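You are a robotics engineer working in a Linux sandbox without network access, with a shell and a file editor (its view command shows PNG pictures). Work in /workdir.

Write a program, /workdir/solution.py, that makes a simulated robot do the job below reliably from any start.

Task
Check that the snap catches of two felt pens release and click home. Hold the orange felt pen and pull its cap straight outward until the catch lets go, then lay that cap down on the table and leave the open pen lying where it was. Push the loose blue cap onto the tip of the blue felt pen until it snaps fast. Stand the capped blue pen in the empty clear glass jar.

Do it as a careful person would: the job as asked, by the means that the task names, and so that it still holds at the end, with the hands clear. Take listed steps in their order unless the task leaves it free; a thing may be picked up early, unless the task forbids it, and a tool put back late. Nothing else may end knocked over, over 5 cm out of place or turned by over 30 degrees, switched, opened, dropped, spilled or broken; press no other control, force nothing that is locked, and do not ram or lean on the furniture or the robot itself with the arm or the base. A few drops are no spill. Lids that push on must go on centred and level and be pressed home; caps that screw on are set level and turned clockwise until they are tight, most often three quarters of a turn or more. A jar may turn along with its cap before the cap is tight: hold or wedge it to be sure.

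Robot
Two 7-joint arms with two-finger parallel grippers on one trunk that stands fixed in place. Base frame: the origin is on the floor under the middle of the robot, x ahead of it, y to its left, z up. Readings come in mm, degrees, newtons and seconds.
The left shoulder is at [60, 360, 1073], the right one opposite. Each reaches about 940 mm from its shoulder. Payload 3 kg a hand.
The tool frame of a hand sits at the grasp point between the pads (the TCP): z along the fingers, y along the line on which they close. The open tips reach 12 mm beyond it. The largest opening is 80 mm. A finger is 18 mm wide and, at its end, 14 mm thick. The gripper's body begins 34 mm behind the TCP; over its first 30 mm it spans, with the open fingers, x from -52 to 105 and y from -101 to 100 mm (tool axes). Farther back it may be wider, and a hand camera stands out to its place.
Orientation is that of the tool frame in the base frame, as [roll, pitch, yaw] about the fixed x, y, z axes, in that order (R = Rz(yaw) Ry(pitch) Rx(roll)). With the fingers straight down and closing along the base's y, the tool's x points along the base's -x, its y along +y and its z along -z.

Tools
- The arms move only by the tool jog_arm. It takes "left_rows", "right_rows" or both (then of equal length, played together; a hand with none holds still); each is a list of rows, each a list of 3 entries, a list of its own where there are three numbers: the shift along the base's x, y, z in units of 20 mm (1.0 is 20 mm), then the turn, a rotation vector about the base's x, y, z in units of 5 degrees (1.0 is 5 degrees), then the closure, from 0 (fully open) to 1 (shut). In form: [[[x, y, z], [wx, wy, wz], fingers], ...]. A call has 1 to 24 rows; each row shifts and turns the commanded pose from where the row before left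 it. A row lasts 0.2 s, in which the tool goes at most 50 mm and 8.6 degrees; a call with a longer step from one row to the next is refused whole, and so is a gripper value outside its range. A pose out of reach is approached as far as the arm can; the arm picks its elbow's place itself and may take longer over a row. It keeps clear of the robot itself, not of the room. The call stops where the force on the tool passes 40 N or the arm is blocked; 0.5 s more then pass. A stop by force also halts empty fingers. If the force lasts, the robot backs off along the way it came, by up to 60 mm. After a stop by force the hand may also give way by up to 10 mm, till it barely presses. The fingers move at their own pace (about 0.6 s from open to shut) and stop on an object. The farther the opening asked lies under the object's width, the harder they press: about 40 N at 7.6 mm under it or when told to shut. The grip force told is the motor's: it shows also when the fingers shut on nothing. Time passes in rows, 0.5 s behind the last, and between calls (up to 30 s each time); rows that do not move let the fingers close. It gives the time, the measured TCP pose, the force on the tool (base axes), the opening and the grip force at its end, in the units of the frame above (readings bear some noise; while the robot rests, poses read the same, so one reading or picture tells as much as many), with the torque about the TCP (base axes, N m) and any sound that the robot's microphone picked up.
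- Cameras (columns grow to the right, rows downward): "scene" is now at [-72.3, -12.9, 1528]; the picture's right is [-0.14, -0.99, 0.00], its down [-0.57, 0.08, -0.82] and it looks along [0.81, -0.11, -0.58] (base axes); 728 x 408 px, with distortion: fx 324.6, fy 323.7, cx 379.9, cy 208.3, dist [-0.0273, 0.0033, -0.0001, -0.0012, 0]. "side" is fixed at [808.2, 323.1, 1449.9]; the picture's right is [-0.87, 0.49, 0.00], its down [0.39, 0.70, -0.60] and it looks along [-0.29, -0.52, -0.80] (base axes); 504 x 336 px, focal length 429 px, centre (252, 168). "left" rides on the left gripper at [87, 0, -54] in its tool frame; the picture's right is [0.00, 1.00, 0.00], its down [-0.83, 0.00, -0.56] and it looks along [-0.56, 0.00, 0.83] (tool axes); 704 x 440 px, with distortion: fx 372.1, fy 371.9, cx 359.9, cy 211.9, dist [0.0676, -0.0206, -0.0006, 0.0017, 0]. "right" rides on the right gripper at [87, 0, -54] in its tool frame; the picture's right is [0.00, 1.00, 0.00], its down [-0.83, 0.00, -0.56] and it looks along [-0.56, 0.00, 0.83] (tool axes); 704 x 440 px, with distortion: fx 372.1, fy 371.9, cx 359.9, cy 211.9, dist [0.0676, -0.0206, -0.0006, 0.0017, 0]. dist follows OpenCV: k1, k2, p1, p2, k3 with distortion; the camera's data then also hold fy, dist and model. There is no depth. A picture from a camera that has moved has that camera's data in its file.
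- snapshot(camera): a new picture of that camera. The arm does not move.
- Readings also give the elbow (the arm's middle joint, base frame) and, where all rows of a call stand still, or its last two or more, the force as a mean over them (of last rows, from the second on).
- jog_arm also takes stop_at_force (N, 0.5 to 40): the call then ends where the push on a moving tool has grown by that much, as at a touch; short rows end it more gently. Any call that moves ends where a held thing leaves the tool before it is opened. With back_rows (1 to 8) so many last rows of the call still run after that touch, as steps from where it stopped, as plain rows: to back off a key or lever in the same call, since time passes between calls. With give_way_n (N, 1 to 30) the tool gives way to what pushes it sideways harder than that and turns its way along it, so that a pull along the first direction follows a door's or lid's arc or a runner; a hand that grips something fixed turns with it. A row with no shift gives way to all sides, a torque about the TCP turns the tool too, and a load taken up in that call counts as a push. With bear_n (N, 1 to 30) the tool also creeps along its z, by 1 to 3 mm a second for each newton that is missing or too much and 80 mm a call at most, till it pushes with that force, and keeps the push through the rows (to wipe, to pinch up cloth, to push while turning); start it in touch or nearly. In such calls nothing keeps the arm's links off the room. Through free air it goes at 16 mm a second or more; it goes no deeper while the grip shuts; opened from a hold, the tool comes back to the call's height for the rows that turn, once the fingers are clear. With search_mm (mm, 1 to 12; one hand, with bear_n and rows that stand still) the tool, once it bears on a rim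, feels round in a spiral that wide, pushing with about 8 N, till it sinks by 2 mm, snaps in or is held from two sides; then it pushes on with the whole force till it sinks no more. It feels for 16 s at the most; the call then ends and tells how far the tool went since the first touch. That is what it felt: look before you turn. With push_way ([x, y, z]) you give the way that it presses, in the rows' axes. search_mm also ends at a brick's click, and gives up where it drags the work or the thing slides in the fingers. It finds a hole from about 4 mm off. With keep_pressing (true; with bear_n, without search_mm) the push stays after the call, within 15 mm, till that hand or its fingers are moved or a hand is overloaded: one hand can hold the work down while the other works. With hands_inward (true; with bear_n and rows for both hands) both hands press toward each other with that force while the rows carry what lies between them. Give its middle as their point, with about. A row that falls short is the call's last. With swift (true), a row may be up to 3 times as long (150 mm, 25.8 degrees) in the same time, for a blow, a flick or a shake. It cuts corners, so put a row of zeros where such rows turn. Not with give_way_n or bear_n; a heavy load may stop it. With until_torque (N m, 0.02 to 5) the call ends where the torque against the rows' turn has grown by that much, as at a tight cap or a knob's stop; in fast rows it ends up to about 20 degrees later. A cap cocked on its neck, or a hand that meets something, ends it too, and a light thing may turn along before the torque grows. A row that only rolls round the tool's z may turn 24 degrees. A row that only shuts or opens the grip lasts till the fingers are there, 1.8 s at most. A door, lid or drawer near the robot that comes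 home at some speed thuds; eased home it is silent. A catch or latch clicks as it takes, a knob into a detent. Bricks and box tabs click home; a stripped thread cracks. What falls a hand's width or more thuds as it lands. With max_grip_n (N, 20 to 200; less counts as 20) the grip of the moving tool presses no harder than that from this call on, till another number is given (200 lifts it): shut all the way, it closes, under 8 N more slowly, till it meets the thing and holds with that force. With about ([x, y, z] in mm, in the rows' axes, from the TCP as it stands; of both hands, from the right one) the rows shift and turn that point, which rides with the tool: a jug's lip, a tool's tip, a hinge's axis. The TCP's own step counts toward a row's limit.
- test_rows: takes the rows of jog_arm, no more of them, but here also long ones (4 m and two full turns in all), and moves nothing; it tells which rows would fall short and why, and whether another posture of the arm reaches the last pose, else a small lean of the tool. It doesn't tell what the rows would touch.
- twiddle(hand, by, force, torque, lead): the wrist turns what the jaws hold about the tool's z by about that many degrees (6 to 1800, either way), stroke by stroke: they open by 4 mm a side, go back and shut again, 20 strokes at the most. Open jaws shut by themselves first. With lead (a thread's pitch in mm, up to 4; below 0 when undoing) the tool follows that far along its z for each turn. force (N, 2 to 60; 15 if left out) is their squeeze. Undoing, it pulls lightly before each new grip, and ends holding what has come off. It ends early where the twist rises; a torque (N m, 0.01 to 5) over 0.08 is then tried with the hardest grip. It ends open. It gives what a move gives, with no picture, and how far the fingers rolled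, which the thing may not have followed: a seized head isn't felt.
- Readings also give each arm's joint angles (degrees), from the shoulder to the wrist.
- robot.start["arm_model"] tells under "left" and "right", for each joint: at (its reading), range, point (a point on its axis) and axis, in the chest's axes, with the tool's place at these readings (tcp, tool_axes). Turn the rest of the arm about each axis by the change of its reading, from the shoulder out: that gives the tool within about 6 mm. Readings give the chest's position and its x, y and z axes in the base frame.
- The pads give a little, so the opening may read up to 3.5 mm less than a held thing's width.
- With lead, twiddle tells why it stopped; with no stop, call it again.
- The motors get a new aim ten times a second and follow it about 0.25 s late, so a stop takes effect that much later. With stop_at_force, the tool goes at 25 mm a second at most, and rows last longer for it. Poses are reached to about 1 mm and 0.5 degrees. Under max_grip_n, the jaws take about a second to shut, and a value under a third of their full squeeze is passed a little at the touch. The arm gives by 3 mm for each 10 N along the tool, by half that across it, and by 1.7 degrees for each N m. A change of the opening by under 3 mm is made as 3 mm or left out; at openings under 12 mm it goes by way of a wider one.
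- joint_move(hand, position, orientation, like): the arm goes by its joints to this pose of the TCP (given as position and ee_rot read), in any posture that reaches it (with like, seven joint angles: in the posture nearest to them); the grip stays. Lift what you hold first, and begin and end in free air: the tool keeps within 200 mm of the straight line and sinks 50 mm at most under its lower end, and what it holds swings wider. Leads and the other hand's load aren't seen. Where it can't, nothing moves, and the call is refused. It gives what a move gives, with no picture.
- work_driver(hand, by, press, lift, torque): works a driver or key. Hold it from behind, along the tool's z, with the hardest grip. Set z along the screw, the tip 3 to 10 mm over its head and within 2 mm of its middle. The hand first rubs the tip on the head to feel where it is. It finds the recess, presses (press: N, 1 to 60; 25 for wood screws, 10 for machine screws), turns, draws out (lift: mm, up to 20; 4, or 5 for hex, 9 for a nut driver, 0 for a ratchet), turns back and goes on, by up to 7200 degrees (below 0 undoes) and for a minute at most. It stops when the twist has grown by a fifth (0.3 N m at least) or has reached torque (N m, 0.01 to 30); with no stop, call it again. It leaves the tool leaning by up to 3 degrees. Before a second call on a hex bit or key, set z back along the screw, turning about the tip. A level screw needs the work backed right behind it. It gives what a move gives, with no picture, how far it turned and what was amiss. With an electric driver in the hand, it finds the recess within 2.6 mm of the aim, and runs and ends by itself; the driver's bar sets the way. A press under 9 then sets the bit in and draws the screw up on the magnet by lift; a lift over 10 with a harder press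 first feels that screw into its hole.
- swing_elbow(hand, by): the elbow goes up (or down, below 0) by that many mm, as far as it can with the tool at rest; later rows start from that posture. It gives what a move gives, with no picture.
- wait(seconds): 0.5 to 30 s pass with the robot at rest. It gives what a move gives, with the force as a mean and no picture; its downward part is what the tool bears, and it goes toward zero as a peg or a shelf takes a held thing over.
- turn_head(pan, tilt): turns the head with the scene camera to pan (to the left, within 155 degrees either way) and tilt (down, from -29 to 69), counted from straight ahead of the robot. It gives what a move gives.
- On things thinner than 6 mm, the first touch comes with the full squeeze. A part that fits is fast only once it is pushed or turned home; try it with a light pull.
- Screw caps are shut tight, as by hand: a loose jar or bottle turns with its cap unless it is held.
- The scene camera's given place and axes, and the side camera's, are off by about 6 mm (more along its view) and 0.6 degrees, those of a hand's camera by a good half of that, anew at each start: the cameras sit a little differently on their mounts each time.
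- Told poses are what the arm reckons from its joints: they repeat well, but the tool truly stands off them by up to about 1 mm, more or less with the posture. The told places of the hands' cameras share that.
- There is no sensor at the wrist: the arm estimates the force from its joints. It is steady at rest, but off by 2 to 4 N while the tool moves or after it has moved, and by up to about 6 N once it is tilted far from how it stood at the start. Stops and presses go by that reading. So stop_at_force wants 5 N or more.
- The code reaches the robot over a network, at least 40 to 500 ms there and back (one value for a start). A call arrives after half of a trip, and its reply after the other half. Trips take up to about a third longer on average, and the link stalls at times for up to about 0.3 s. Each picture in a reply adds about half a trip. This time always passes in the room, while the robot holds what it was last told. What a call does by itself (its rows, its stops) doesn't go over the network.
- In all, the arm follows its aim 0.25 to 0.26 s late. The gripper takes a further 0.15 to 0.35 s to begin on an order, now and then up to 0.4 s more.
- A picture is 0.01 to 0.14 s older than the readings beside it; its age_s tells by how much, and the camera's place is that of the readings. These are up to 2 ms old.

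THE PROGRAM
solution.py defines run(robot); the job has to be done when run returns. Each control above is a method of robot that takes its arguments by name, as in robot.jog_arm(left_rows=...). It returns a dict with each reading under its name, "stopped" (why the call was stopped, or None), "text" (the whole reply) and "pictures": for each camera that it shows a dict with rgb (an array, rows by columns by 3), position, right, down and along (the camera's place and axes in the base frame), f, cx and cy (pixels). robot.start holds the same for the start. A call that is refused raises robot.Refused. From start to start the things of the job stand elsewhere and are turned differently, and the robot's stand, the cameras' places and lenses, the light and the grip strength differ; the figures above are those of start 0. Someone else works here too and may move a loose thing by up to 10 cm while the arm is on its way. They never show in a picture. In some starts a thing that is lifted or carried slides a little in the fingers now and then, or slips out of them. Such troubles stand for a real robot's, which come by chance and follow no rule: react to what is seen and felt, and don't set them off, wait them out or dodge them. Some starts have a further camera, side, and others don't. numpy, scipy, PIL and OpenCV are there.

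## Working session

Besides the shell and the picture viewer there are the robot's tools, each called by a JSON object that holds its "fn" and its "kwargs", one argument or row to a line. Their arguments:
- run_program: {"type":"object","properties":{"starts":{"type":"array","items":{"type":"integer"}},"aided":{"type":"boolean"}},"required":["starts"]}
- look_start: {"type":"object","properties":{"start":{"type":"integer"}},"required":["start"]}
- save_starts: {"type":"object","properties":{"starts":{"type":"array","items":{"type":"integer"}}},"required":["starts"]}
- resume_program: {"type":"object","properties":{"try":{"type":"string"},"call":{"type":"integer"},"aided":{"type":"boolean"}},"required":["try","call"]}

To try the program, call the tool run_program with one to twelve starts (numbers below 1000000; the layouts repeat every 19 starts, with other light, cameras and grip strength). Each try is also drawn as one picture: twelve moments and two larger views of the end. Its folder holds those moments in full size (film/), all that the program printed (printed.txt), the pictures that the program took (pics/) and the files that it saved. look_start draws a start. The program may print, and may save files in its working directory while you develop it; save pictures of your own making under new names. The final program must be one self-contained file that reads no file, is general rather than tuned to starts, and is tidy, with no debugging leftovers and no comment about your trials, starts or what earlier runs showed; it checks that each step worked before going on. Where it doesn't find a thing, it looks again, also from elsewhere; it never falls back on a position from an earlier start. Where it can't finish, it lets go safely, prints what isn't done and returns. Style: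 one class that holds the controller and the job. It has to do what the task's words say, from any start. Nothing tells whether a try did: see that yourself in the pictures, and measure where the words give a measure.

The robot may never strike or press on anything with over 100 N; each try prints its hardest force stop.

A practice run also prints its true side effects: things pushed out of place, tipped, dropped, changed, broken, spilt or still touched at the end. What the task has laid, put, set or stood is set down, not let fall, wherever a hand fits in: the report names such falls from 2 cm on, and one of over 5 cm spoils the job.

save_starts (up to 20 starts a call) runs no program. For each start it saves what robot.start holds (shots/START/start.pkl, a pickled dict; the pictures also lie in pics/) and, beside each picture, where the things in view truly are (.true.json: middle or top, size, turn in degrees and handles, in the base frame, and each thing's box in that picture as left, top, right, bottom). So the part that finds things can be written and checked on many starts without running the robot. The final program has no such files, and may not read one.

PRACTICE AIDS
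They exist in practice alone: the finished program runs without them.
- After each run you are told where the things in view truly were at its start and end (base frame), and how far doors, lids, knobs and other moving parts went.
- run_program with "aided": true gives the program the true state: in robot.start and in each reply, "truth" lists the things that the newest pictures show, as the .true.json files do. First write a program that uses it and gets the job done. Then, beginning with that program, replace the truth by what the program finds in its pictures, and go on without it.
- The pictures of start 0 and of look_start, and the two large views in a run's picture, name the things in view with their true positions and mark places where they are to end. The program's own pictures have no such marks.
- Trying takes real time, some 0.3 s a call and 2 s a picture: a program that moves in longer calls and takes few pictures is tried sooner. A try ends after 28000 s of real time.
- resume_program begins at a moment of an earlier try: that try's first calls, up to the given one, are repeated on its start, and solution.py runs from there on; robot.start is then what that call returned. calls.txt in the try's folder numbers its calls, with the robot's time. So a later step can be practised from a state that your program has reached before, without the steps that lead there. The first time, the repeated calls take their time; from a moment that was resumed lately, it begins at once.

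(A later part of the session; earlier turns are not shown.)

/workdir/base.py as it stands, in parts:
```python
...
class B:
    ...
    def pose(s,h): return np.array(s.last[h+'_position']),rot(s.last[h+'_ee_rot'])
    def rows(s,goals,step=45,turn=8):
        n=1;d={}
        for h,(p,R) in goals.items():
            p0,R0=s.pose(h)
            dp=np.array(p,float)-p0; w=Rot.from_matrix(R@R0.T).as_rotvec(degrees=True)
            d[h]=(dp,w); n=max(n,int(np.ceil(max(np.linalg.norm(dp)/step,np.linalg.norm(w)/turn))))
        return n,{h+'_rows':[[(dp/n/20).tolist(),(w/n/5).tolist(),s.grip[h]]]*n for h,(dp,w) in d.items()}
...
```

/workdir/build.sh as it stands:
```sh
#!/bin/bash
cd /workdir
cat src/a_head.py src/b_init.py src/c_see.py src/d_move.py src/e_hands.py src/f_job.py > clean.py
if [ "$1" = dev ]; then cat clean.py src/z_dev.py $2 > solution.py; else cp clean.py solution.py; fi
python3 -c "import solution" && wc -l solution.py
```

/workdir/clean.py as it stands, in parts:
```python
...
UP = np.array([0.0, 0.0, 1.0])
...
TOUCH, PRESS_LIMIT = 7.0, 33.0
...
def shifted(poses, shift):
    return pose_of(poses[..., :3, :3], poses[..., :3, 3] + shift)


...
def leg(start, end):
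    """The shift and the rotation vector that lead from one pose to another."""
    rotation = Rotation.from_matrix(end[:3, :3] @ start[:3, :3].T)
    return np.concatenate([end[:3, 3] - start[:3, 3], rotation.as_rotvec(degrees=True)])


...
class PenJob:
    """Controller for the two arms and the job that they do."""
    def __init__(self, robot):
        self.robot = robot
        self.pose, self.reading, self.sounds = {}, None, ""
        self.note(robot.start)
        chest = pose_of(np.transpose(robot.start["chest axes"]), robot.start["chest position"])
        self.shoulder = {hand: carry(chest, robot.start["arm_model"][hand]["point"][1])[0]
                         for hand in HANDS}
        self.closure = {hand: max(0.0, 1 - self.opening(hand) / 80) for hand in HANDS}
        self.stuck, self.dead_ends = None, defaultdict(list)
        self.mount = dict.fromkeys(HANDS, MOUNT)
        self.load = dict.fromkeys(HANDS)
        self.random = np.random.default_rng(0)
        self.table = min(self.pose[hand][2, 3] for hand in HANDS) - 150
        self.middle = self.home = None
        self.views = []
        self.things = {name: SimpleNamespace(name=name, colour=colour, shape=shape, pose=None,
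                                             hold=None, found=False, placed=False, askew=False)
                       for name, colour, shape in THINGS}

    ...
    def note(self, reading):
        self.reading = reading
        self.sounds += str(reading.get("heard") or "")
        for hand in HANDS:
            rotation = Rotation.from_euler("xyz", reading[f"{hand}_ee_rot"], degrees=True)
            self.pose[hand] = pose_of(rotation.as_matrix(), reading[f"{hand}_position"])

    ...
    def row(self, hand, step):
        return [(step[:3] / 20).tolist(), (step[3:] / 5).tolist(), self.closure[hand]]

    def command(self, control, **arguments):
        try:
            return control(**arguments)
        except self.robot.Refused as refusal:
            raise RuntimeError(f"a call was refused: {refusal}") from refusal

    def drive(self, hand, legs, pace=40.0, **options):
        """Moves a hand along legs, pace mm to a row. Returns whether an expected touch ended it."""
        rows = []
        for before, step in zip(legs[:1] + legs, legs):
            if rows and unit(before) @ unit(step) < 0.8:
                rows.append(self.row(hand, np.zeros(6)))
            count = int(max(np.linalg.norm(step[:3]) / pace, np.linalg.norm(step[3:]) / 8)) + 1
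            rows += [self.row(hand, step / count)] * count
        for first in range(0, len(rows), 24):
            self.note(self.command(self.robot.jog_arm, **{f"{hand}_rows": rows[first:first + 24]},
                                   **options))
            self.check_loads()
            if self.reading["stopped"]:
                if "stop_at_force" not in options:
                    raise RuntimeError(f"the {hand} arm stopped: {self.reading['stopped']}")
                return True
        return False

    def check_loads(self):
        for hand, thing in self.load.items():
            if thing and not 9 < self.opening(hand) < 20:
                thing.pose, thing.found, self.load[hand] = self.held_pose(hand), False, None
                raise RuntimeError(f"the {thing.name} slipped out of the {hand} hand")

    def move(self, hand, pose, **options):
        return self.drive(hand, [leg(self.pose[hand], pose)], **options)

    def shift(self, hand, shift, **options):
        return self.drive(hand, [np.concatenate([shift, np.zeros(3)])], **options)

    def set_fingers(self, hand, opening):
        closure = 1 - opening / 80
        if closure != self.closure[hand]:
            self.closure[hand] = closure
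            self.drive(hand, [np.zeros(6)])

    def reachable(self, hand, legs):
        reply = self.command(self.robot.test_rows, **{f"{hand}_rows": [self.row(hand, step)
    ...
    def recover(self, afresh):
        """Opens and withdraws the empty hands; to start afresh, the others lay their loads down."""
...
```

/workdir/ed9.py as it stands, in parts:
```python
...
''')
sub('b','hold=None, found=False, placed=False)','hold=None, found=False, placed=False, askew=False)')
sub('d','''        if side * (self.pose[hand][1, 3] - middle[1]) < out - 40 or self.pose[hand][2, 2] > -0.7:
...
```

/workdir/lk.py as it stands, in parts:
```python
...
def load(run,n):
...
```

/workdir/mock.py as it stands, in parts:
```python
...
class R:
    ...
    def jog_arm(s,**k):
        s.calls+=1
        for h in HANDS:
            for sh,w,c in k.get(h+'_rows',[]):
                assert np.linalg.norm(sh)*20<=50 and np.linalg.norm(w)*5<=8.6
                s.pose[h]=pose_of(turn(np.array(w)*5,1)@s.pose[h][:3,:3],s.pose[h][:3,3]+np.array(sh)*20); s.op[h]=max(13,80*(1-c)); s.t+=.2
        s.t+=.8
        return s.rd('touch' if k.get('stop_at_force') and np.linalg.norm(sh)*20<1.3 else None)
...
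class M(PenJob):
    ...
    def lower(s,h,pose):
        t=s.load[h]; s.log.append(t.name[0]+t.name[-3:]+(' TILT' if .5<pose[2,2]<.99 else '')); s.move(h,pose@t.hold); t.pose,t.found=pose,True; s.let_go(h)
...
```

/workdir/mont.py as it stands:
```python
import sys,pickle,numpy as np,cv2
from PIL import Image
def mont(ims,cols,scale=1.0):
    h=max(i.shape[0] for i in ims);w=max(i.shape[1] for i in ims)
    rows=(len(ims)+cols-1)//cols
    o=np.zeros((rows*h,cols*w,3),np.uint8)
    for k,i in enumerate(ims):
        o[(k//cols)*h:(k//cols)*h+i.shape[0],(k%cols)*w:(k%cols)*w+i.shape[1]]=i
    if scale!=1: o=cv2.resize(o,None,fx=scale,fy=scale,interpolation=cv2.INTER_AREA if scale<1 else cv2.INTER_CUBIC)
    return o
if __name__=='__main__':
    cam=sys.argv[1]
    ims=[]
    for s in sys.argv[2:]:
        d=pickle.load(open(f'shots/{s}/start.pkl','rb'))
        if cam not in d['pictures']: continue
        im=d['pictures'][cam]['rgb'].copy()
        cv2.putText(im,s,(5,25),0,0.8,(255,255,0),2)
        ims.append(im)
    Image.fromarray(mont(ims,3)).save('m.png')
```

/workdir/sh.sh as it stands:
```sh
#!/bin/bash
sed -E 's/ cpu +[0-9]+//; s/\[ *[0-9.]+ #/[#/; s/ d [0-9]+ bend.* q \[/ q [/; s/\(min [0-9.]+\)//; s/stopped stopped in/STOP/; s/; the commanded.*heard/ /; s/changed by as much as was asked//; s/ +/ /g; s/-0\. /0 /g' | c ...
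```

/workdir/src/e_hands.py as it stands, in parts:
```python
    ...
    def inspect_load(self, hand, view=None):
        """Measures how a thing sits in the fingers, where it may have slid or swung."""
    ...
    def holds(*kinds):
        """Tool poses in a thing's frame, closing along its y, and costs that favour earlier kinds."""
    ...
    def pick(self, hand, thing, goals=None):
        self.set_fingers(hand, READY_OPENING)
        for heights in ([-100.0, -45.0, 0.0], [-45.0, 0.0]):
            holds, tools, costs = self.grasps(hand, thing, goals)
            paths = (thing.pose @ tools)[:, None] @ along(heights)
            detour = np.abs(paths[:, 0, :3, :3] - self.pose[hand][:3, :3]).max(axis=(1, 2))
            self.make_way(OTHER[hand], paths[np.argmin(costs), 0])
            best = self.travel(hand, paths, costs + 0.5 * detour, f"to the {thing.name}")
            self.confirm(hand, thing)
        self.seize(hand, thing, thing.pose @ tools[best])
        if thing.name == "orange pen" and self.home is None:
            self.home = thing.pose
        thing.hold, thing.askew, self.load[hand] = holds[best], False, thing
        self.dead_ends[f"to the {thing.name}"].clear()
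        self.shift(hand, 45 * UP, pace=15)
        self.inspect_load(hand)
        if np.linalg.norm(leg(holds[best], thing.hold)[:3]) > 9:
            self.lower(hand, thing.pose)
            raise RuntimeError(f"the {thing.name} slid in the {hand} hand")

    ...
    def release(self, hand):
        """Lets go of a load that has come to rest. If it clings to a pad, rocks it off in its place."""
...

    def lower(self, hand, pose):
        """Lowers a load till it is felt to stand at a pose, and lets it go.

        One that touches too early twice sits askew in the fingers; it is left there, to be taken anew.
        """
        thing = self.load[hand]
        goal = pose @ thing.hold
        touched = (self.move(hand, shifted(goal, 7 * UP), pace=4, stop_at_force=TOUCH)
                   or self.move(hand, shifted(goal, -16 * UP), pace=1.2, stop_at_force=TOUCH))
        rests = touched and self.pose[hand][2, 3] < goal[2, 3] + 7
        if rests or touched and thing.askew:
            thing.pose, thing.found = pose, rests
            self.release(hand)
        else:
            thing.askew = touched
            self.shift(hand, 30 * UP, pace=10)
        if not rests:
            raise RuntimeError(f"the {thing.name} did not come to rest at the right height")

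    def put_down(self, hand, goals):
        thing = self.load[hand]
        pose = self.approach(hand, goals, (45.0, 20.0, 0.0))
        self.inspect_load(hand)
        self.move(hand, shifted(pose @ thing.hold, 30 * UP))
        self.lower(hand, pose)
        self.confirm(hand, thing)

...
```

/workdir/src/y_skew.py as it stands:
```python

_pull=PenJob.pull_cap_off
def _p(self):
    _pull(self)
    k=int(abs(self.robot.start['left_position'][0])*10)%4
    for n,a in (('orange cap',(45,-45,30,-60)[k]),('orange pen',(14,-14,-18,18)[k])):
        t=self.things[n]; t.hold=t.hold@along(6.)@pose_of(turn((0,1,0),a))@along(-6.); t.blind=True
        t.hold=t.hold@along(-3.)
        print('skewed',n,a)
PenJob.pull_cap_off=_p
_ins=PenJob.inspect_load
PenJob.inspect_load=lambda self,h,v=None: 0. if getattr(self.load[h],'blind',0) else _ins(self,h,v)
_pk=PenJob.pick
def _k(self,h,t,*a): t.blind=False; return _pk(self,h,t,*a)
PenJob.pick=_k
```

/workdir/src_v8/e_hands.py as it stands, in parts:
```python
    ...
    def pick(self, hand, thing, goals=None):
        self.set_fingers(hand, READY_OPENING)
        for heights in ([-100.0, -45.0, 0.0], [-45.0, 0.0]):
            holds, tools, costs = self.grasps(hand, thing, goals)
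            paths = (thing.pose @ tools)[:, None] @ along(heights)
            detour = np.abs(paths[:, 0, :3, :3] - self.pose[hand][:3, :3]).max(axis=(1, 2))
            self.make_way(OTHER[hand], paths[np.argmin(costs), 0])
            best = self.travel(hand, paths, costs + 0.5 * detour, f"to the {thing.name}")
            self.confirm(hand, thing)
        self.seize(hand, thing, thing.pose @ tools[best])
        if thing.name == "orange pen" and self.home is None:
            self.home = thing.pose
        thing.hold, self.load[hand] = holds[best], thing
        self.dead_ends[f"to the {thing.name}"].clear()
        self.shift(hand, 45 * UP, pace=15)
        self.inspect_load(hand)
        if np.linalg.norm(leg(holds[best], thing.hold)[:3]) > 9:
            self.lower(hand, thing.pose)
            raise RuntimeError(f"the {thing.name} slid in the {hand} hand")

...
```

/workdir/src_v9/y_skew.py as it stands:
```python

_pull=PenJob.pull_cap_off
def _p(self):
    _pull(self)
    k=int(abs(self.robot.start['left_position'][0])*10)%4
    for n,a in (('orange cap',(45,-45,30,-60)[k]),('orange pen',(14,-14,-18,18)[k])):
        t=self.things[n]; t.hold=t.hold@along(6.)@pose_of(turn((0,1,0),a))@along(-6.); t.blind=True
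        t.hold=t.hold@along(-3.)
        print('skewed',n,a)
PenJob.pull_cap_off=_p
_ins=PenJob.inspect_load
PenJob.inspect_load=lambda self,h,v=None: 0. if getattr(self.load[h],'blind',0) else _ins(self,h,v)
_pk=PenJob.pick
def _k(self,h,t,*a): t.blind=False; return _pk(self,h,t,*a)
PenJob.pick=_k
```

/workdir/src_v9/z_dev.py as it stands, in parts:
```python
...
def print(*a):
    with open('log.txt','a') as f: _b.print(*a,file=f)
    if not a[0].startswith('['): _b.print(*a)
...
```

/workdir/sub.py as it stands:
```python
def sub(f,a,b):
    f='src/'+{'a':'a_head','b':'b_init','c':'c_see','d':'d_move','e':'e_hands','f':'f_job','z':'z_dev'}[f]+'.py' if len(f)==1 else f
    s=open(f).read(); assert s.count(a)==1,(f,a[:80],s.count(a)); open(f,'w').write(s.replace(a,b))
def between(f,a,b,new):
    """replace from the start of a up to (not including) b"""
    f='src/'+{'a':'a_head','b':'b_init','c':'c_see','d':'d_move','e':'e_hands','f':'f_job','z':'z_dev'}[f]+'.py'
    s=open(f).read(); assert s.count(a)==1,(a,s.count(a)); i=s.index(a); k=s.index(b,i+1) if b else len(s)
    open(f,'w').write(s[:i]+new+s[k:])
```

View /workdir/m.png

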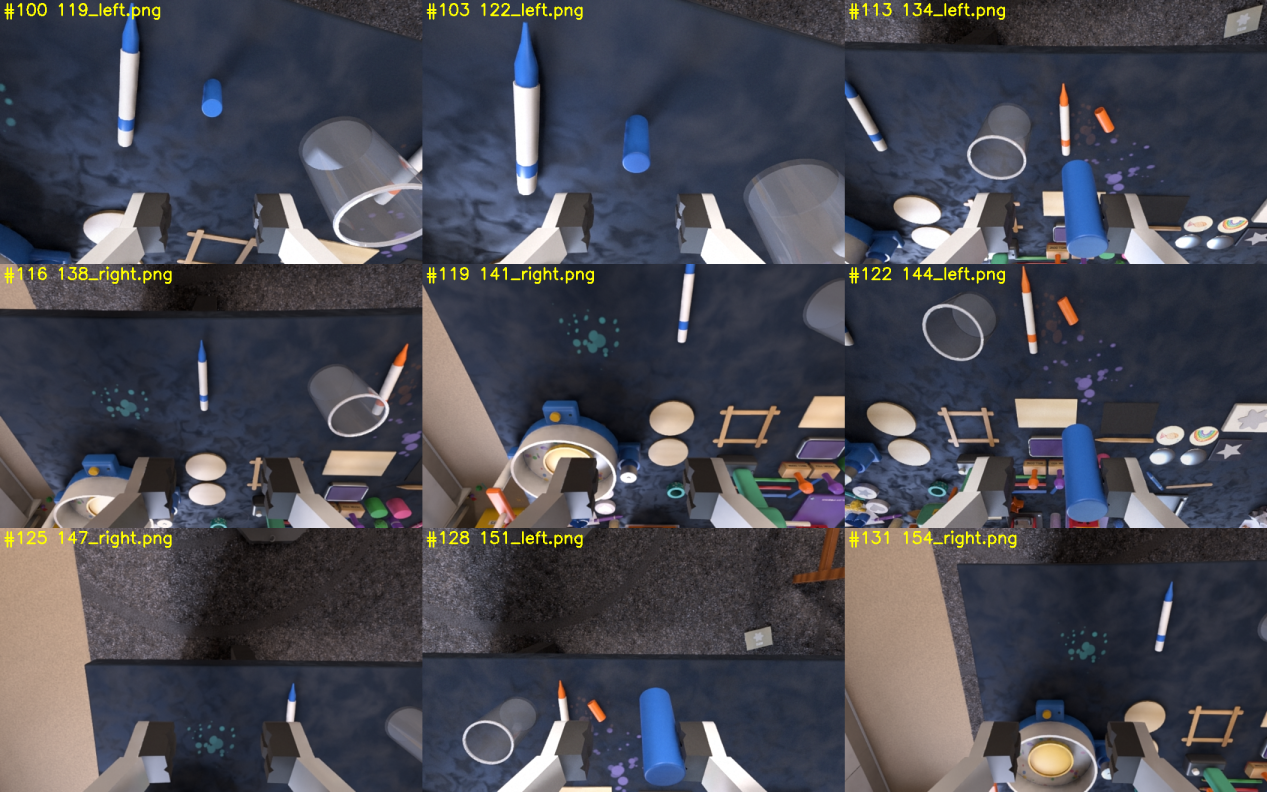

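```bash
cd /workdir; cat > ed11.py <<'E'
from sub import *
between('e','    def lower(self, hand, pose):','    def put_down(self','''    def lower(self, hand, pose):
        """Lowers a load till it is felt to stand at a pose, and lets it go.

        One that touches down too early has shifted in the fingers; it is left there, to be taken anew.
        """
        thing = self.load[hand]
        goal = pose @ thing.hold
        high, low = shifted(goal, 7 * UP), shifted(goal, -16 * UP)
        touched = (self.move(hand, high, pace=4, stop_at_force=TOUCH)
                   or self.move(hand, low, pace=1.2, stop_at_force=TOUCH))
        if self.pose[hand][2, 3] > high[2, 3]:  # an early touch has to be felt twice
            self.shift(hand, 6 * UP, pace=3)
            touched = self.move(hand, low, pace=1.2, stop_at_force=TOUCH)
        if not touched:
            self.shift(hand, 30 * UP, pace=10)
            raise RuntimeError(f"the {thing.name} met no support")
        thing.pose, thing.found = pose, self.pose[hand][2, 3] < high[2, 3]
        self.release(hand)
        if not thing.found:
            raise RuntimeError(f"the {thing.name} sat askew in the {hand} hand")

''')
sub('b','hold=None, found=False, placed=False, askew=False)','hold=None, found=False, placed=False)')
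sub('e','thing.hold, thing.askew, self.load[hand] = holds[best], False, thing','thing.hold, self.load[hand] = holds[best], thing')
sub('d','''    def drive(self, hand, legs, pace=40.0, **options):''','''    def play(self, hand, rows, **options):
        """Runs some rows; returns why they were stopped, if they were."""
        self.note(self.command(self.robot.jog_arm, **{f"{hand}_rows": rows}, **options))
        self.check_loads()
        return self.reading["stopped"]

    def drive(self, hand, legs, pace=40.0, **options):''')
sub('d','''            self.note(self.command(self.robot.jog_arm, **{f"{hand}_rows": rows[first:first + 24]},
                                   **options))
            self.check_loads()
            if self.reading["stopped"]:
''','''            if self.play(hand, rows[first:first + 24], **options):
''')
sub('d','''            self.closure[hand] = closure
            self.drive(hand, [np.zeros(6)])
''','''            self.closure[hand] = closure
            if self.play(hand, [self.row(hand, np.zeros(6))]):  # a jolt halts the fingers halfway
                self.drive(hand, [np.zeros(6)])
''')
E
python3 ed11.py; ./build.sh; awk 'length>104' solution.py | wc -l; python3 mock.py 0 13 2>&1 | tail -4
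cat > solution.py <<'E'
def show(t,r):
    print(t,r.get('clock'),r.get('stopped'),[r.get('left_'+k) for k in('position','contact_force','opening','gripper_force')])
def run(robot):
    show('start',robot.start)
    for i in range(2):
        show('shut',robot.jog_arm(left_rows=[[[0,0,0],[0,0,0],1.0]]))
    show('up',robot.jog_arm(left_rows=[[[0,0,.75],[0,0,0],1.0]]*3)); robot.snapshot(camera='left')
E
```

```text
1623 solution.py
0
The job is done.
0 l:2 l:2 l:4 r:2 r:2 ocap l:1 open l:5 l:5 r:5 r:4 r:3 l:2 l:1 bpen sim 126s calls 71 cpu 3s
The job is done.
13 l:6 l:5 l:11 r:7 r:3 ocap l:2 open l:3 l:3 r:2 r:2 r:3 l:1 l:0 bpen sim 133s calls 71 cpu 2s
```

{"fn": "resume_program", "kwargs": {
  "try": "038_start2024",
  "call": 107
}}

```text
start 2024: the program ran to its end; ended at 136 s after 4 calls; force stops 1, the hardest at 40 N; side effects: felt pen/cap is still touched; picture: runs/039_start2024/film.png
truly, at the start (base frame, mm): felt pen middle [666.0, 196.0, 727.0], turned -90.0 degrees; felt pen middle [666.0, -100.0, 727.0], turned -90.0 degrees; water jar top [681.0, 110.0, 724.0], turned -145.0 degrees; felt pen lid middle [650.0, -30.0, 739.0], turned -90.0 degrees; felt pen lid middle [615.0, 194.0, 728.0], turned -90.0 degrees; spin art machine on-off key middle [863.0, -321.0, 755.0], slid to -0.0 (shut 0.0, open 4.0); water jar middle [681.0, 110.0, 762.0], turned -145.0 degrees; wooden disc middle [896.0, -102.0, 722.0], turned -90.0 degrees; rechargeable cell middle [985.0, -189.0, 768.0], turned -90.0 degrees; spin art machine turntable middle [985.0, -315.0, 758.0], turned to 0.0 degrees (shut 0.0, open 360.0); spin art machine middle [967.0, -306.0, 769.0], turned -90.0 degrees
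truly, at the end (base frame, mm): felt pen middle [675.0, 197.0, 727.0], turned -87.0 degrees; felt pen middle [666.0, -100.0, 727.0], turned -90.0 degrees; water jar top [681.0, 110.0, 724.0], turned -145.0 degrees; felt pen lid middle [650.0, -29.0, 784.0], turned -88.0 degrees; water jar middle [681.0, 110.0, 762.0], turned -145.0 degrees; spin art machine on-off key middle [863.0, -321.0, 755.0], slid to -0.0 (shut 0.0, open 4.0); wooden disc middle [896.0, -102.0, 722.0], turned -90.0 degrees; craft stick frame middle [920.0, 50.0, 722.0], turned -90.0 degrees; felt pen lid middle [670.0, 257.0, 728.0], turned 120.0 degrees; blank plywood gift tag middle [880.0, 218.0, 721.0], turned -90.0 degrees; spin art machine turntable middle [985.0, -315.0, 758.0], turned to 0.0 degrees (shut 0.0, open 360.0); spin art machine middle [967.0, -306.0, 769.0], turned -90.0 degrees; rechargeable cell middle [985.0, -189.0, 768.0], turned -90.0 degrees; wooden disc middle [996.0, -102.0, 722.0], turned -90.0 degrees; glue gun middle [1025.0, 43.0, 796.0], turned -90.0 degrees
truly, parts that move: spin art machine on-off key slides from 0 (shut) to 4 (open) mm: -0 at the start, -0 to -0 on the way, -0 at the end; spin art machine turntable turns from 0 (shut) to 360 (open) degrees: 0 at the start, 0 to 0 on the way, 0 at the end
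start 133.6 stopped in row 1 (left hand): the force on the tool passed its limit at 40 N (the readings are from after the stop); the commanded pose is now the measured one [[651.6, -29.7, 751.2], [-0.5, 0.2, 2.0], 15.2, 29.8]
shut 134.3 None [[651.8, -29.6, 751.3], [-0.3, 0.3, 1.4], 15.2, 30.4]
shut 135.1 None [[651.9, -29.6, 751.4], [-0.3, 0.2, 1.5], 15.2, 30.0]
up 136.3 None [[651.4, -29.3, 795.9], [0.5, 0.6, -0.2], 15.2, 29.6]
```

```bash
cd /workdir; python3 - <<'E'
import pickle,re
s=open('src/y_skew.py').read()
x=[pickle.load(open(f'shots/{n}/start.pkl','rb'))['left_position'][0] for n in (0,8)]
print(x)
s=s.replace("    k=int(",f"    if min(abs(self.robot.start['left_position'][0]-x) for x in {x})>.15: return\n    k=int(")
open('src/y_skew2.py','w').write(s)
E
./build.sh dev src/y_skew2.py
```

```text
[526.6, 519.4]
1705 solution.py
```

{"fn": "run_program", "kwargs": {
  "starts": [2024,218,0,8]
}}

```text
start 2024: the program ran to its end; ended at 209 s after 175 calls; force stops 0; side effects: none; picture: runs/040_start2024/film.png
truly, at the start (base frame, mm): felt pen middle [666.0, 196.0, 727.0], turned -90.0 degrees; felt pen middle [666.0, -100.0, 727.0], turned -90.0 degrees; water jar top [681.0, 110.0, 724.0], turned -145.0 degrees; felt pen lid middle [650.0, -30.0, 739.0], turned -90.0 degrees; felt pen lid middle [615.0, 194.0, 728.0], turned -90.0 degrees; spin art machine on-off key middle [863.0, -321.0, 755.0], slid to -0.0 (shut 0.0, open 4.0); water jar middle [681.0, 110.0, 762.0], turned -145.0 degrees; wooden disc middle [896.0, -102.0, 722.0], turned -90.0 degrees; rechargeable cell middle [985.0, -189.0, 768.0], turned -90.0 degrees; spin art machine turntable middle [985.0, -315.0, 758.0], turned to 0.0 degrees (shut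 0.0, open 360.0); spin art machine middle [967.0, -306.0, 769.0], turned -90.0 degrees
truly, at the end (base frame, mm): felt pen middle [675.0, 197.0, 727.0], turned -87.0 degrees; felt pen middle [685.0, 112.0, 788.0], turned 105.0 degrees; water jar top [681.0, 110.0, 724.0], turned -145.0 degrees; felt pen lid middle [685.0, 112.0, 840.0], turned 106.0 degrees; felt pen lid middle [674.0, 252.0, 728.0], turned 121.0 degrees; water jar middle [681.0, 110.0, 762.0], turned -145.0 degrees; spin art machine on-off key middle [863.0, -321.0, 755.0], slid to -0.0 (shut 0.0, open 4.0); blank plywood gift tag middle [880.0, 218.0, 721.0], turned -90.0 degrees; wooden disc middle [896.0, -102.0, 722.0], turned -90.0 degrees; rechargeable cell middle [985.0, -189.0, 768.0], turned -90.0 degrees; scratch art board middle [892.0, 390.0, 721.0], turned -90.0 degrees; ink pad middle [972.0, 218.0, 726.0], turned -90.0 degrees; spin art machine turntable middle [985.0, -315.0, 758.0], turned to 0.0 degrees (shut 0.0, open 360.0); craft stick frame middle [920.0, 50.0, 722.0], turned -90.0 degrees; wooden stylus middle [952.0, 390.0, 724.0], turned -90.0 degrees; spin art machine middle [967.0, -306.0, 769.0], turned -90.0 degrees
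truly, parts that move: spin art machine on-off key slides from 0 (shut) to 4 (open) mm: -0 at the start, -0 to -0 on the way, -0 at the end; spin art machine turntable turns from 0 (shut) to 360 (open) degrees: 0 at the start, 0 to 0 on the way, 0 at the end; glue gun on-off key slides from 0 (shut) to 4 (open) mm: -0 at the start, -0 to -0 on the way, -0 at the end; glue gun trigger slides from 0 (shut) to 8 (open) mm: -0 at the start, -0 to -0 on the way, -0 at the end
The job is done.

start 218: the program ran to its end; ended at 230 s after 147 calls; force stops 0; side effects: none; picture: runs/040_start218/film.png
truly, at the start (base frame, mm): felt pen middle [666.0, 146.0, 727.0], turned -90.0 degrees; felt pen middle [666.0, -150.0, 727.0], turned -90.0 degrees; water jar top [788.0, 45.0, 724.0], turned 91.0 degrees; felt pen lid middle [615.0, 144.0, 728.0], turned -90.0 degrees; felt pen lid middle [650.0, -80.0, 739.0], turned -90.0 degrees; water jar middle [788.0, 45.0, 762.0], turned 91.0 degrees; spin art machine on-off key middle [863.0, -371.0, 755.0], slid to -0.0 (shut 0.0, open 4.0)
truly, at the end (base frame, mm): felt pen middle [665.0, 146.0, 727.0], turned -87.0 degrees; felt pen middle [785.0, 44.0, 788.0], turned -57.0 degrees; water jar top [788.0, 45.0, 724.0], turned 91.0 degrees; felt pen lid middle [785.0, 45.0, 840.0], turned -20.0 degrees; water jar middle [788.0, 45.0, 762.0], turned 91.0 degrees; felt pen lid middle [662.0, 16.0, 728.0], turned 60.0 degrees; blank plywood gift tag middle [880.0, 168.0, 721.0], turned -90.0 degrees; spin art machine on-off key middle [863.0, -371.0, 755.0], slid to -0.0 (shut 0.0, open 4.0); wooden disc middle [896.0, -152.0, 722.0], turned -90.0 degrees; scratch art board middle [892.0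, 340.0, 721.0], turned -90.0 degrees; rechargeable cell middle [985.0, -239.0, 768.0], turned -90.0 degrees; ink pad middle [972.0, 168.0, 726.0], turned -90.0 degrees; wooden stylus middle [952.0, 340.0, 724.0], turned -90.0 degrees; craft stick frame middle [920.0, 0.0, 722.0], turned -90.0 degrees
truly, parts that move: spin art machine on-off key slides from 0 (shut) to 4 (open) mm: -0 at the start, -0 to -0 on the way, -0 at the end; spin art machine turntable turns from 0 (shut) to 360 (open) degrees: 0 at the start, 0 to 0 on the way, 0 at the end; glue gun on-off key slides from 0 (shut) to 4 (open) mm: -0 at the start, -0 to -0 on the way, -0 at the end; glue gun trigger slides from 0 (shut) to 8 (open) mm: -0 at the start, -0 to -0 on the way, -0 at the end
The job is done.

start 0: the program ran to its end; ended at 215 s after 146 calls; force stops 0; side effects: none; picture: runs/040_start0/film.png
truly, at the start (base frame, mm): felt pen middle [666.0, 96.0, 727.0], turned -90.0 degrees; felt pen middle [666.0, -200.0, 727.0], turned -90.0 degrees; water jar top [740.0, -109.0, 724.0], turned -16.0 degrees; felt pen lid middle [615.0, 94.0, 728.0], turned -90.0 degrees; felt pen lid middle [650.0, -130.0, 739.0], turned -90.0 degrees; water jar middle [740.0, -109.0, 762.0], turned -16.0 degrees; blank plywood gift tag middle [880.0, 118.0, 721.0], turned -90.0 degrees
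truly, at the end (base frame, mm): felt pen middle [666.0, 105.0, 727.0], turned -87.0 degrees; felt pen middle [739.0, -105.0, 788.0], turned -140.0 degrees; water jar top [740.0, -109.0, 724.0], turned -16.0 degrees; felt pen lid middle [739.0, -105.0, 840.0], turned -105.0 degrees; felt pen lid middle [664.0, 36.0, 728.0], turned 90.0 degrees; water jar middle [740.0, -109.0, 762.0], turned -16.0 degrees; blank plywood gift tag middle [880.0, 118.0, 721.0], turned -90.0 degrees; wooden disc middle [896.0, -202.0, 722.0], turned -90.0 degrees
truly, parts that move: spin art machine on-off key slides from 0 (shut) to 4 (open) mm: -0 at the start, -0 to -0 on the way, -0 at the end; glue gun on-off key slides from 0 (shut) to 4 (open) mm: -0 at the start, -0 to -0 on the way, -0 at the end; spin art machine turntable turns from 0 (shut) to 360 (open) degrees: 0 at the start, 0 to 0 on the way, 0 at the end; glue gun trigger slides from 0 (shut) to 8 (open) mm: -0 at the start, -0 to -0 on the way, -0 at the end; spin art machine paint arm turns from 0 (shut) to 90 (open) degrees: 0 at the start, 0 to 0 on the way, 0 at the end; spin art machine red paint pump slides from 0 (shut) to 4 (open) mm: -0 at the start, -0 to -0 on the way, -0 at the end
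skewed orange cap 30
skewed orange pen -18
The job is done.

start 8: the program ran to its end; ended at 372 s after 254 calls; force stops 0; side effects: none; picture: runs/040_start8/film.png
truly, at the start (base frame, mm): felt pen middle [666.0, 146.0, 727.0], turned -90.0 degrees; felt pen middle [666.0, -150.0, 727.0], turned -90.0 degrees; water jar top [698.0, 12.0, 724.0], turned -19.0 degrees; felt pen lid middle [650.0, -80.0, 739.0], turned -90.0 degrees; felt pen lid middle [615.0, 144.0, 728.0], turned -90.0 degrees; spin art machine on-off key middle [863.0, -371.0, 755.0], slid to -0.0 (shut 0.0, open 4.0); water jar middle [698.0, 12.0, 762.0], turned -19.0 degrees; wooden disc middle [896.0, -152.0, 722.0], turned -90.0 degrees; rechargeable cell middle [985.0, -239.0, 768.0], turned -90.0 degrees; spin art machine turntable middle [985.0, -365.0, 758.0], turned to 0.0 degrees (shut 0.0, open 360.0); spin art machine middle [967.0, -356.0, 769.0], turned -90.0 degrees
truly, at the end (base frame, mm): felt pen middle [643.0, 152.0, 727.0], turned -88.0 degrees; felt pen middle [696.0, 15.0, 788.0], turned 40.0 degrees; water jar top [698.0, 12.0, 724.0], turned -19.0 degrees; felt pen lid middle [696.0, 15.0, 840.0], turned -96.0 degrees; felt pen lid middle [648.0, 207.0, 728.0], turned 120.0 degrees; water jar middle [698.0, 12.0, 762.0], turned -19.0 degrees; blank plywood gift tag middle [880.0, 168.0, 721.0], turned -90.0 degrees; spin art machine on-off key middle [863.0, -371.0, 755.0], slid to -0.0 (shut 0.0, open 4.0); wooden disc middle [896.0, -152.0, 722.0], turned -90.0 degrees; scratch art board middle [892.0, 340.0, 721.0], turned -90.0 degrees; ink pad middle [972.0, 168.0, 726.0], turned -90.0 degrees; rechargeable cell middle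 [985.0, -239.0, 768.0], turned -90.0 degrees; craft stick frame middle [920.0, 0.0, 722.0], turned -90.0 degrees; wooden stylus middle [952.0, 340.0, 724.0], turned -90.0 degrees; clay slug middle [1020.0, 248.0, 735.0], turned -90.0 degrees
truly, parts that move: spin art machine on-off key slides from 0 (shut) to 4 (open) mm: -0 at the start, -0 to -0 on the way, -0 at the end; spin art machine turntable turns from 0 (shut) to 360 (open) degrees: 0 at the start, 0 to 0 on the way, 0 at the end; glue gun trigger slides from 0 (shut) to 8 (open) mm: -0 at the start, -0 to -0 on the way, -0 at the end; glue gun on-off key slides from 0 (shut) to 4 (open) mm: -0 at the start, -0 to -0 on the way, -0 at the end
skewed orange cap 30
skewed orange pen -18
Setback: the orange cap sat askew in the right hand.
Setback: the right hand's camera can't make out the orange pen.
Setback: the right hand's camera can't make out the orange pen.
Setback: the left hand found no way to set the orange pen down.
The job is done.
```

```bash
cd /workdir; cat > src/y_res2.py <<'E'

def run(robot):
    N=218 if robot.start['left_position'][1]<-55 else 2024
    src=f'/workdir/runs/040_start{N}'
    import glob
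    st=_pickle.load(open('/workdir/shots/%d/start.pkl'%(N%19),'rb'))
    for k in ('arm_model','chest axes','chest position'):
        if k not in robot.start: robot.start[k]=st[k]
    j=PenJob(robot)
    for f in sorted(glob.glob(src+'/look*.pkl')):
        d=_pickle.load(open(f,'rb'))['state']
        if d['load']['left'] is not None and d['load']['left'].name=='blue cap': break
    pose=j.pose; j.__dict__.update(d); j.pose=pose
    j.closure={'left':1.0,'right':1-38/80}
    cap=j.things['blue cap']; h0=cap.hold
    cap.pose=shifted(pose['left']@np.linalg.inv(h0),-45*UP*(N==218))
    try:
        if N==2024:
            j.drive('left',[np.zeros(6)]); j.shift('left',45*UP,pace=15)
        j.inspect_load('left')
        if np.linalg.norm(leg(h0,cap.hold)[:3])>9:
            j.lower('left',cap.pose); raise RuntimeError('slid')
    except RuntimeError as e:
        print('Setback:',e); j.recover(False)
    j.run()
E
./build.sh dev src/y_res2.py; ls shots/9/start.pkl shots/10/start.pkl
```

```text
1714 solution.py
shots/10/start.pkl
shots/9/start.pkl
```

{"fn": "resume_program", "kwargs": {
  "try": "038_start218",
  "call": 84
}}

```text
start 218: the program ran to its end; ended at 307 s after 110 calls; force stops 0; side effects: none; picture: runs/041_start218/film.png
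truly, at the start (base frame, mm): felt pen middle [666.0, 146.0, 727.0], turned -90.0 degrees; felt pen middle [666.0, -150.0, 727.0], turned -90.0 degrees; water jar top [788.0, 45.0, 724.0], turned 91.0 degrees; felt pen lid middle [615.0, 144.0, 728.0], turned -90.0 degrees; felt pen lid middle [650.0, -80.0, 739.0], turned -90.0 degrees; water jar middle [788.0, 45.0, 762.0], turned 91.0 degrees; spin art machine on-off key middle [863.0, -371.0, 755.0], slid to -0.0 (shut 0.0, open 4.0)
truly, at the end (base frame, mm): felt pen middle [664.0, 146.0, 727.0], turned -87.0 degrees; felt pen middle [786.0, 46.0, 788.0], turned -50.0 degrees; water jar top [788.0, 45.0, 724.0], turned 91.0 degrees; felt pen lid middle [786.0, 46.0, 840.0], turned -30.0 degrees; water jar middle [788.0, 45.0, 762.0], turned 91.0 degrees; felt pen lid middle [668.0, 26.0, 728.0], turned 60.0 degrees; blank plywood gift tag middle [880.0, 168.0, 721.0], turned -90.0 degrees; spin art machine on-off key middle [863.0, -371.0, 755.0], slid to -0.0 (shut 0.0, open 4.0); wooden disc middle [896.0, -152.0, 722.0], turned -90.0 degrees; scratch art board middle [892.0, 340.0, 721.0], turned -90.0 degrees; rechargeable cell middle [985.0, -239.0, 768.0], turned -90.0 degrees; ink pad middle [972.0, 168.0, 726.0], turned -90.0 degrees; craft stick frame middle [920.0, 0.0, 722.0], turned -90.0 degrees; wooden stylus middle [952.0, 340.0, 724.0], turned -90.0 degrees; glue gun trigger middle [1025.0, -26.0, 812.0], slid to -0.0 (shut 0.0, open 8.0)
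truly, parts that move: spin art machine on-off key slides from 0 (shut) to 4 (open) mm: -0 at the start, -0 to -0 on the way, -0 at the end; glue gun trigger slides from 0 (shut) to 8 (open) mm: -0 at the start, -0 to -0 on the way, -0 at the end; glue gun on-off key slides from 0 (shut) to 4 (open) mm: -0 at the start, -0 to -0 on the way, -0 at the end; spin art machine turntable turns from 0 (shut) to 360 (open) degrees: 0 at the start, 0 to 0 on the way, 0 at the end; spin art machine paint arm turns from 0 (shut) to 90 (open) degrees: 0 at the start, 0 to 0 on the way, 0 at the end
Setback: the blue cap sat askew in the left hand
Setback: the blue pen slipped out of the right hand.
The job is done.
```

{"fn": "resume_program", "kwargs": {
  "try": "038_start2024",
  "call": 107
}}

```text
start 2024: the program ran to its end; ended at 792 s after 655 calls; force stops 1, the hardest at 40 N; side effects: water jar tipped; felt pen was pushed out of place; water jar was pushed out of place; picture: runs/042_start2024/film.png
truly, at the start (base frame, mm): felt pen middle [666.0, 196.0, 727.0], turned -90.0 degrees; felt pen middle [666.0, -100.0, 727.0], turned -90.0 degrees; water jar top [681.0, 110.0, 724.0], turned -145.0 degrees; felt pen lid middle [650.0, -30.0, 739.0], turned -90.0 degrees; felt pen lid middle [615.0, 194.0, 728.0], turned -90.0 degrees; spin art machine on-off key middle [863.0, -321.0, 755.0], slid to -0.0 (shut 0.0, open 4.0); water jar middle [681.0, 110.0, 762.0], turned -145.0 degrees; wooden disc middle [896.0, -102.0, 722.0], turned -90.0 degrees; rechargeable cell middle [985.0, -189.0, 768.0], turned -90.0 degrees; spin art machine turntable middle [985.0, -315.0, 758.0], turned to 0.0 degrees (shut 0.0, open 360.0);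 spin art machine middle [967.0, -306.0, 769.0], turned -90.0 degrees
truly, at the end (base frame, mm): felt pen middle [672.0, 273.0, 727.0], turned 92.0 degrees; felt pen middle [671.0, 287.0, 750.0], turned -147.0 degrees; water jar top [669.0, 218.0, 755.0], turned -175.0 degrees; water jar middle [668.0, 255.0, 766.0], turned -175.0 degrees; felt pen lid middle [668.0, 339.0, 757.0], turned -163.0 degrees; felt pen lid middle [650.0, 313.0, 728.0], turned -69.0 degrees
truly, parts that move: spin art machine on-off key slides from 0 (shut) to 4 (open) mm: -0 at the start, -0 to -0 on the way, -0 at the end; spin art machine turntable turns from 0 (shut) to 360 (open) degrees: 0 at the start, 0 to 0 on the way, 0 at the end; glue gun on-off key slides from 0 (shut) to 4 (open) mm: -0 at the start, -0 to -0 on the way, -0 at the end; glue gun trigger slides from 0 (shut) to 8 (open) mm: -0 at the start, -0 to -0 on the way, -0 at the end
Clings: blue pen
Clings: blue pen
Clings: blue pen
Clings: blue pen
Setback: the blue pen clings to the left hand.
Setback: the blue pen slipped out of the left hand.
Setback: the blue pen was not found.
Setback: the blue pen was not found.
Setback: the blue pen was not found.
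Setback: the blue pen was not found.
Setback: the blue pen was not found.
Setback: the blue pen was not found.
Setback: the blue pen was not found.
Setback: the blue pen was not found.
Setback: the blue pen was not found.
Setback: the blue pen was not found.
Setback: the blue pen was not found.
Setback: the blue pen was not found.
Setback: the blue pen was not found.
Setback: the blue pen was not found.
Setback: the blue pen was not found.
Setback: the blue pen was not found.
Setback: the blue pen was not found.
Setback: the blue pen was not found.
Not done: standing the blue pen in the jar.
```

```bash
cd /workdir; cp clean_v9.py solution.py; grep -n "" runs/042_start2024/log.txt | sed 's/^[0-9]*://' | ./sh.sh 150 | awk '/stand_in_jar/{p=1} p&&n++<42'; cat zoomstuck.py | head -20
```

```text
[#40] >> stand_in_jar
[#41] inspect left blue pen sup 0.94 change [-0.1 0 0.4 0. 1.6 0 ] at [680.2 21.4 829.8] ax [-0.29 0.46 0.84]
[#43] travel right to a free place cost 0.0 [ 671. -183. 900.] z [-0.01 0.01 -1. ] x [-1. -0.01 0.01] q [ 11 27 6 107 -3 46 17]
[#45] travel left to set the blue pen down cost 0.0 [678. 107. 962.] z [0 -0.01 -1. ] x [ 0.5 0.87 -0.01] q [-17 36 47 96 -29 60 -81]
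[#46] inspect left blue pen sup 0.93 change [0 0 0. 0 0 0.] at [678.6 105.8 898.6] ax [0 0. 1.]
[#46] there True jar at [683.4 109.6 766. ] ax [0 0 1.] table 720.7
[#48] inspect left blue pen sup 0.93 change [ 0. 0. 0. 0. 0. -0.] at [682.9 109. 886.7] ax [0. 0. 1.]
[#48] there True jar at [683.5 110.1 767.2] ax [0. 0. 1.] table 720.7
[#50] inspect left blue pen sup 0.94 change [ 0. 0 0 0 0 0.] at [683.4 109.3 851.8] ax [ 0. 0 1.]
[#50] there True jar at [683.6 110.4 767.1] ax [0. 0. 1.] table 720.7
[#52] inspect left blue pen sup 0.85 change [0 0. 0. 0. 0 -0.] at [684. 111.6 812.9] ax [0 -0.01 1. ]
[#52] there True jar at [683.4 110.9 766.4] ax [0 0. 1.] table 720.7
[#53] >> lower left
[#55] STOP row 13 (left hand): the force on the tool None
[#55] let go left [683.5 111.5 851. ] [-0.5, 0.2, 1.0] [683. 110.5 819.6]
Clings: blue pen
[#60] let go left [683. 110.6 850.8] [1.1, 0.9, 6.6] 
Clings: blue pen
[#64] let go left [684.1 111.2 850.9] [2.0, 0.0, 5.6] 
Clings: blue pen
[#68] let go left [684.4 110. 850.8] [2.6, 0.8, 7.0] 
Clings: blue pen
Setback: the blue pen clings to the left hand.
[#71] >> recover
[#71] let go right [ 671.1 -183. 900.6] [0.1, -0.8, -0.3] 
[#72] >> survey
[#74] stopped None heard pop
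Setback: the blue pen slipped out of the left hand.
[#74] >> recover
[#74] let go left [673.7 331.2 799.6] [-0.2, -3.8, 14.4] 
[#76] let go right [ 671.4 -183.1 945.3] [0.3, -0.3, 0.0] 
[#77] >> survey
[#79] travel right to a free place cost 0.0 [571. -96. 995.] z [ 0. 0. -1.] x [-1. 0. -0.] q [ 18 10 10 118 -2 52 29]
[#82] travel left to a free place cost 0.0 [572. 182. 973.] z [ 0. 0. -1.] x [-1. 0. -0.] q [ -8 7 27 126 -4 48 22]
[#83] detect jar 0.09 at [869. 146.1 764.4] ax [0. 0. 1.]
[#83] in jar False at [675. 327.9 736.6] ax [0 0.05 1. ]
[#83] detect blue pen 0.0 
[#85] travel right to a free place cost 0.0 [ 667. -169. 1016.] z [0 0. -1.] x [-1. 0 0.] q [ 12 18 6 103 -2 60 19]
[#88] travel left to a free place cost 0.0 [ 684. 258. 1006.] z [-0.01 0. -1. ] x [-1. 0. 0.01] q [-11 19 22 104 -8 59 14]
[#89] detect jar 0.09 at [901.6 138.3 763.1] ax [0. 0. 1.]
[#89] in jar False at [675. 327.9 736.6] ax [0 0.05 1. ]
[#89] detect blue pen 0.0 
from lk import *
from mont import mont
ims=[]
for n in (180,186,192,200,209,215,221,227,232,241,247,253,259,264,273,279,285,291,296):
    j,v,d=load('runs/023_start10',n)
    if d['hand']!='left': continue
    im=cv2.resize(v.rgb[240:440,220:500],None,fx=1.6,fy=1.6,interpolation=cv2.INTER_CUBIC).copy()
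    cv2.putText(im,str(n),(5,20),0,0.6,(255,255,0),2); ims.append(im)
print(len(ims))
Image.fromarray(mont(ims[:15],3,1.0)).save('m.png')
```

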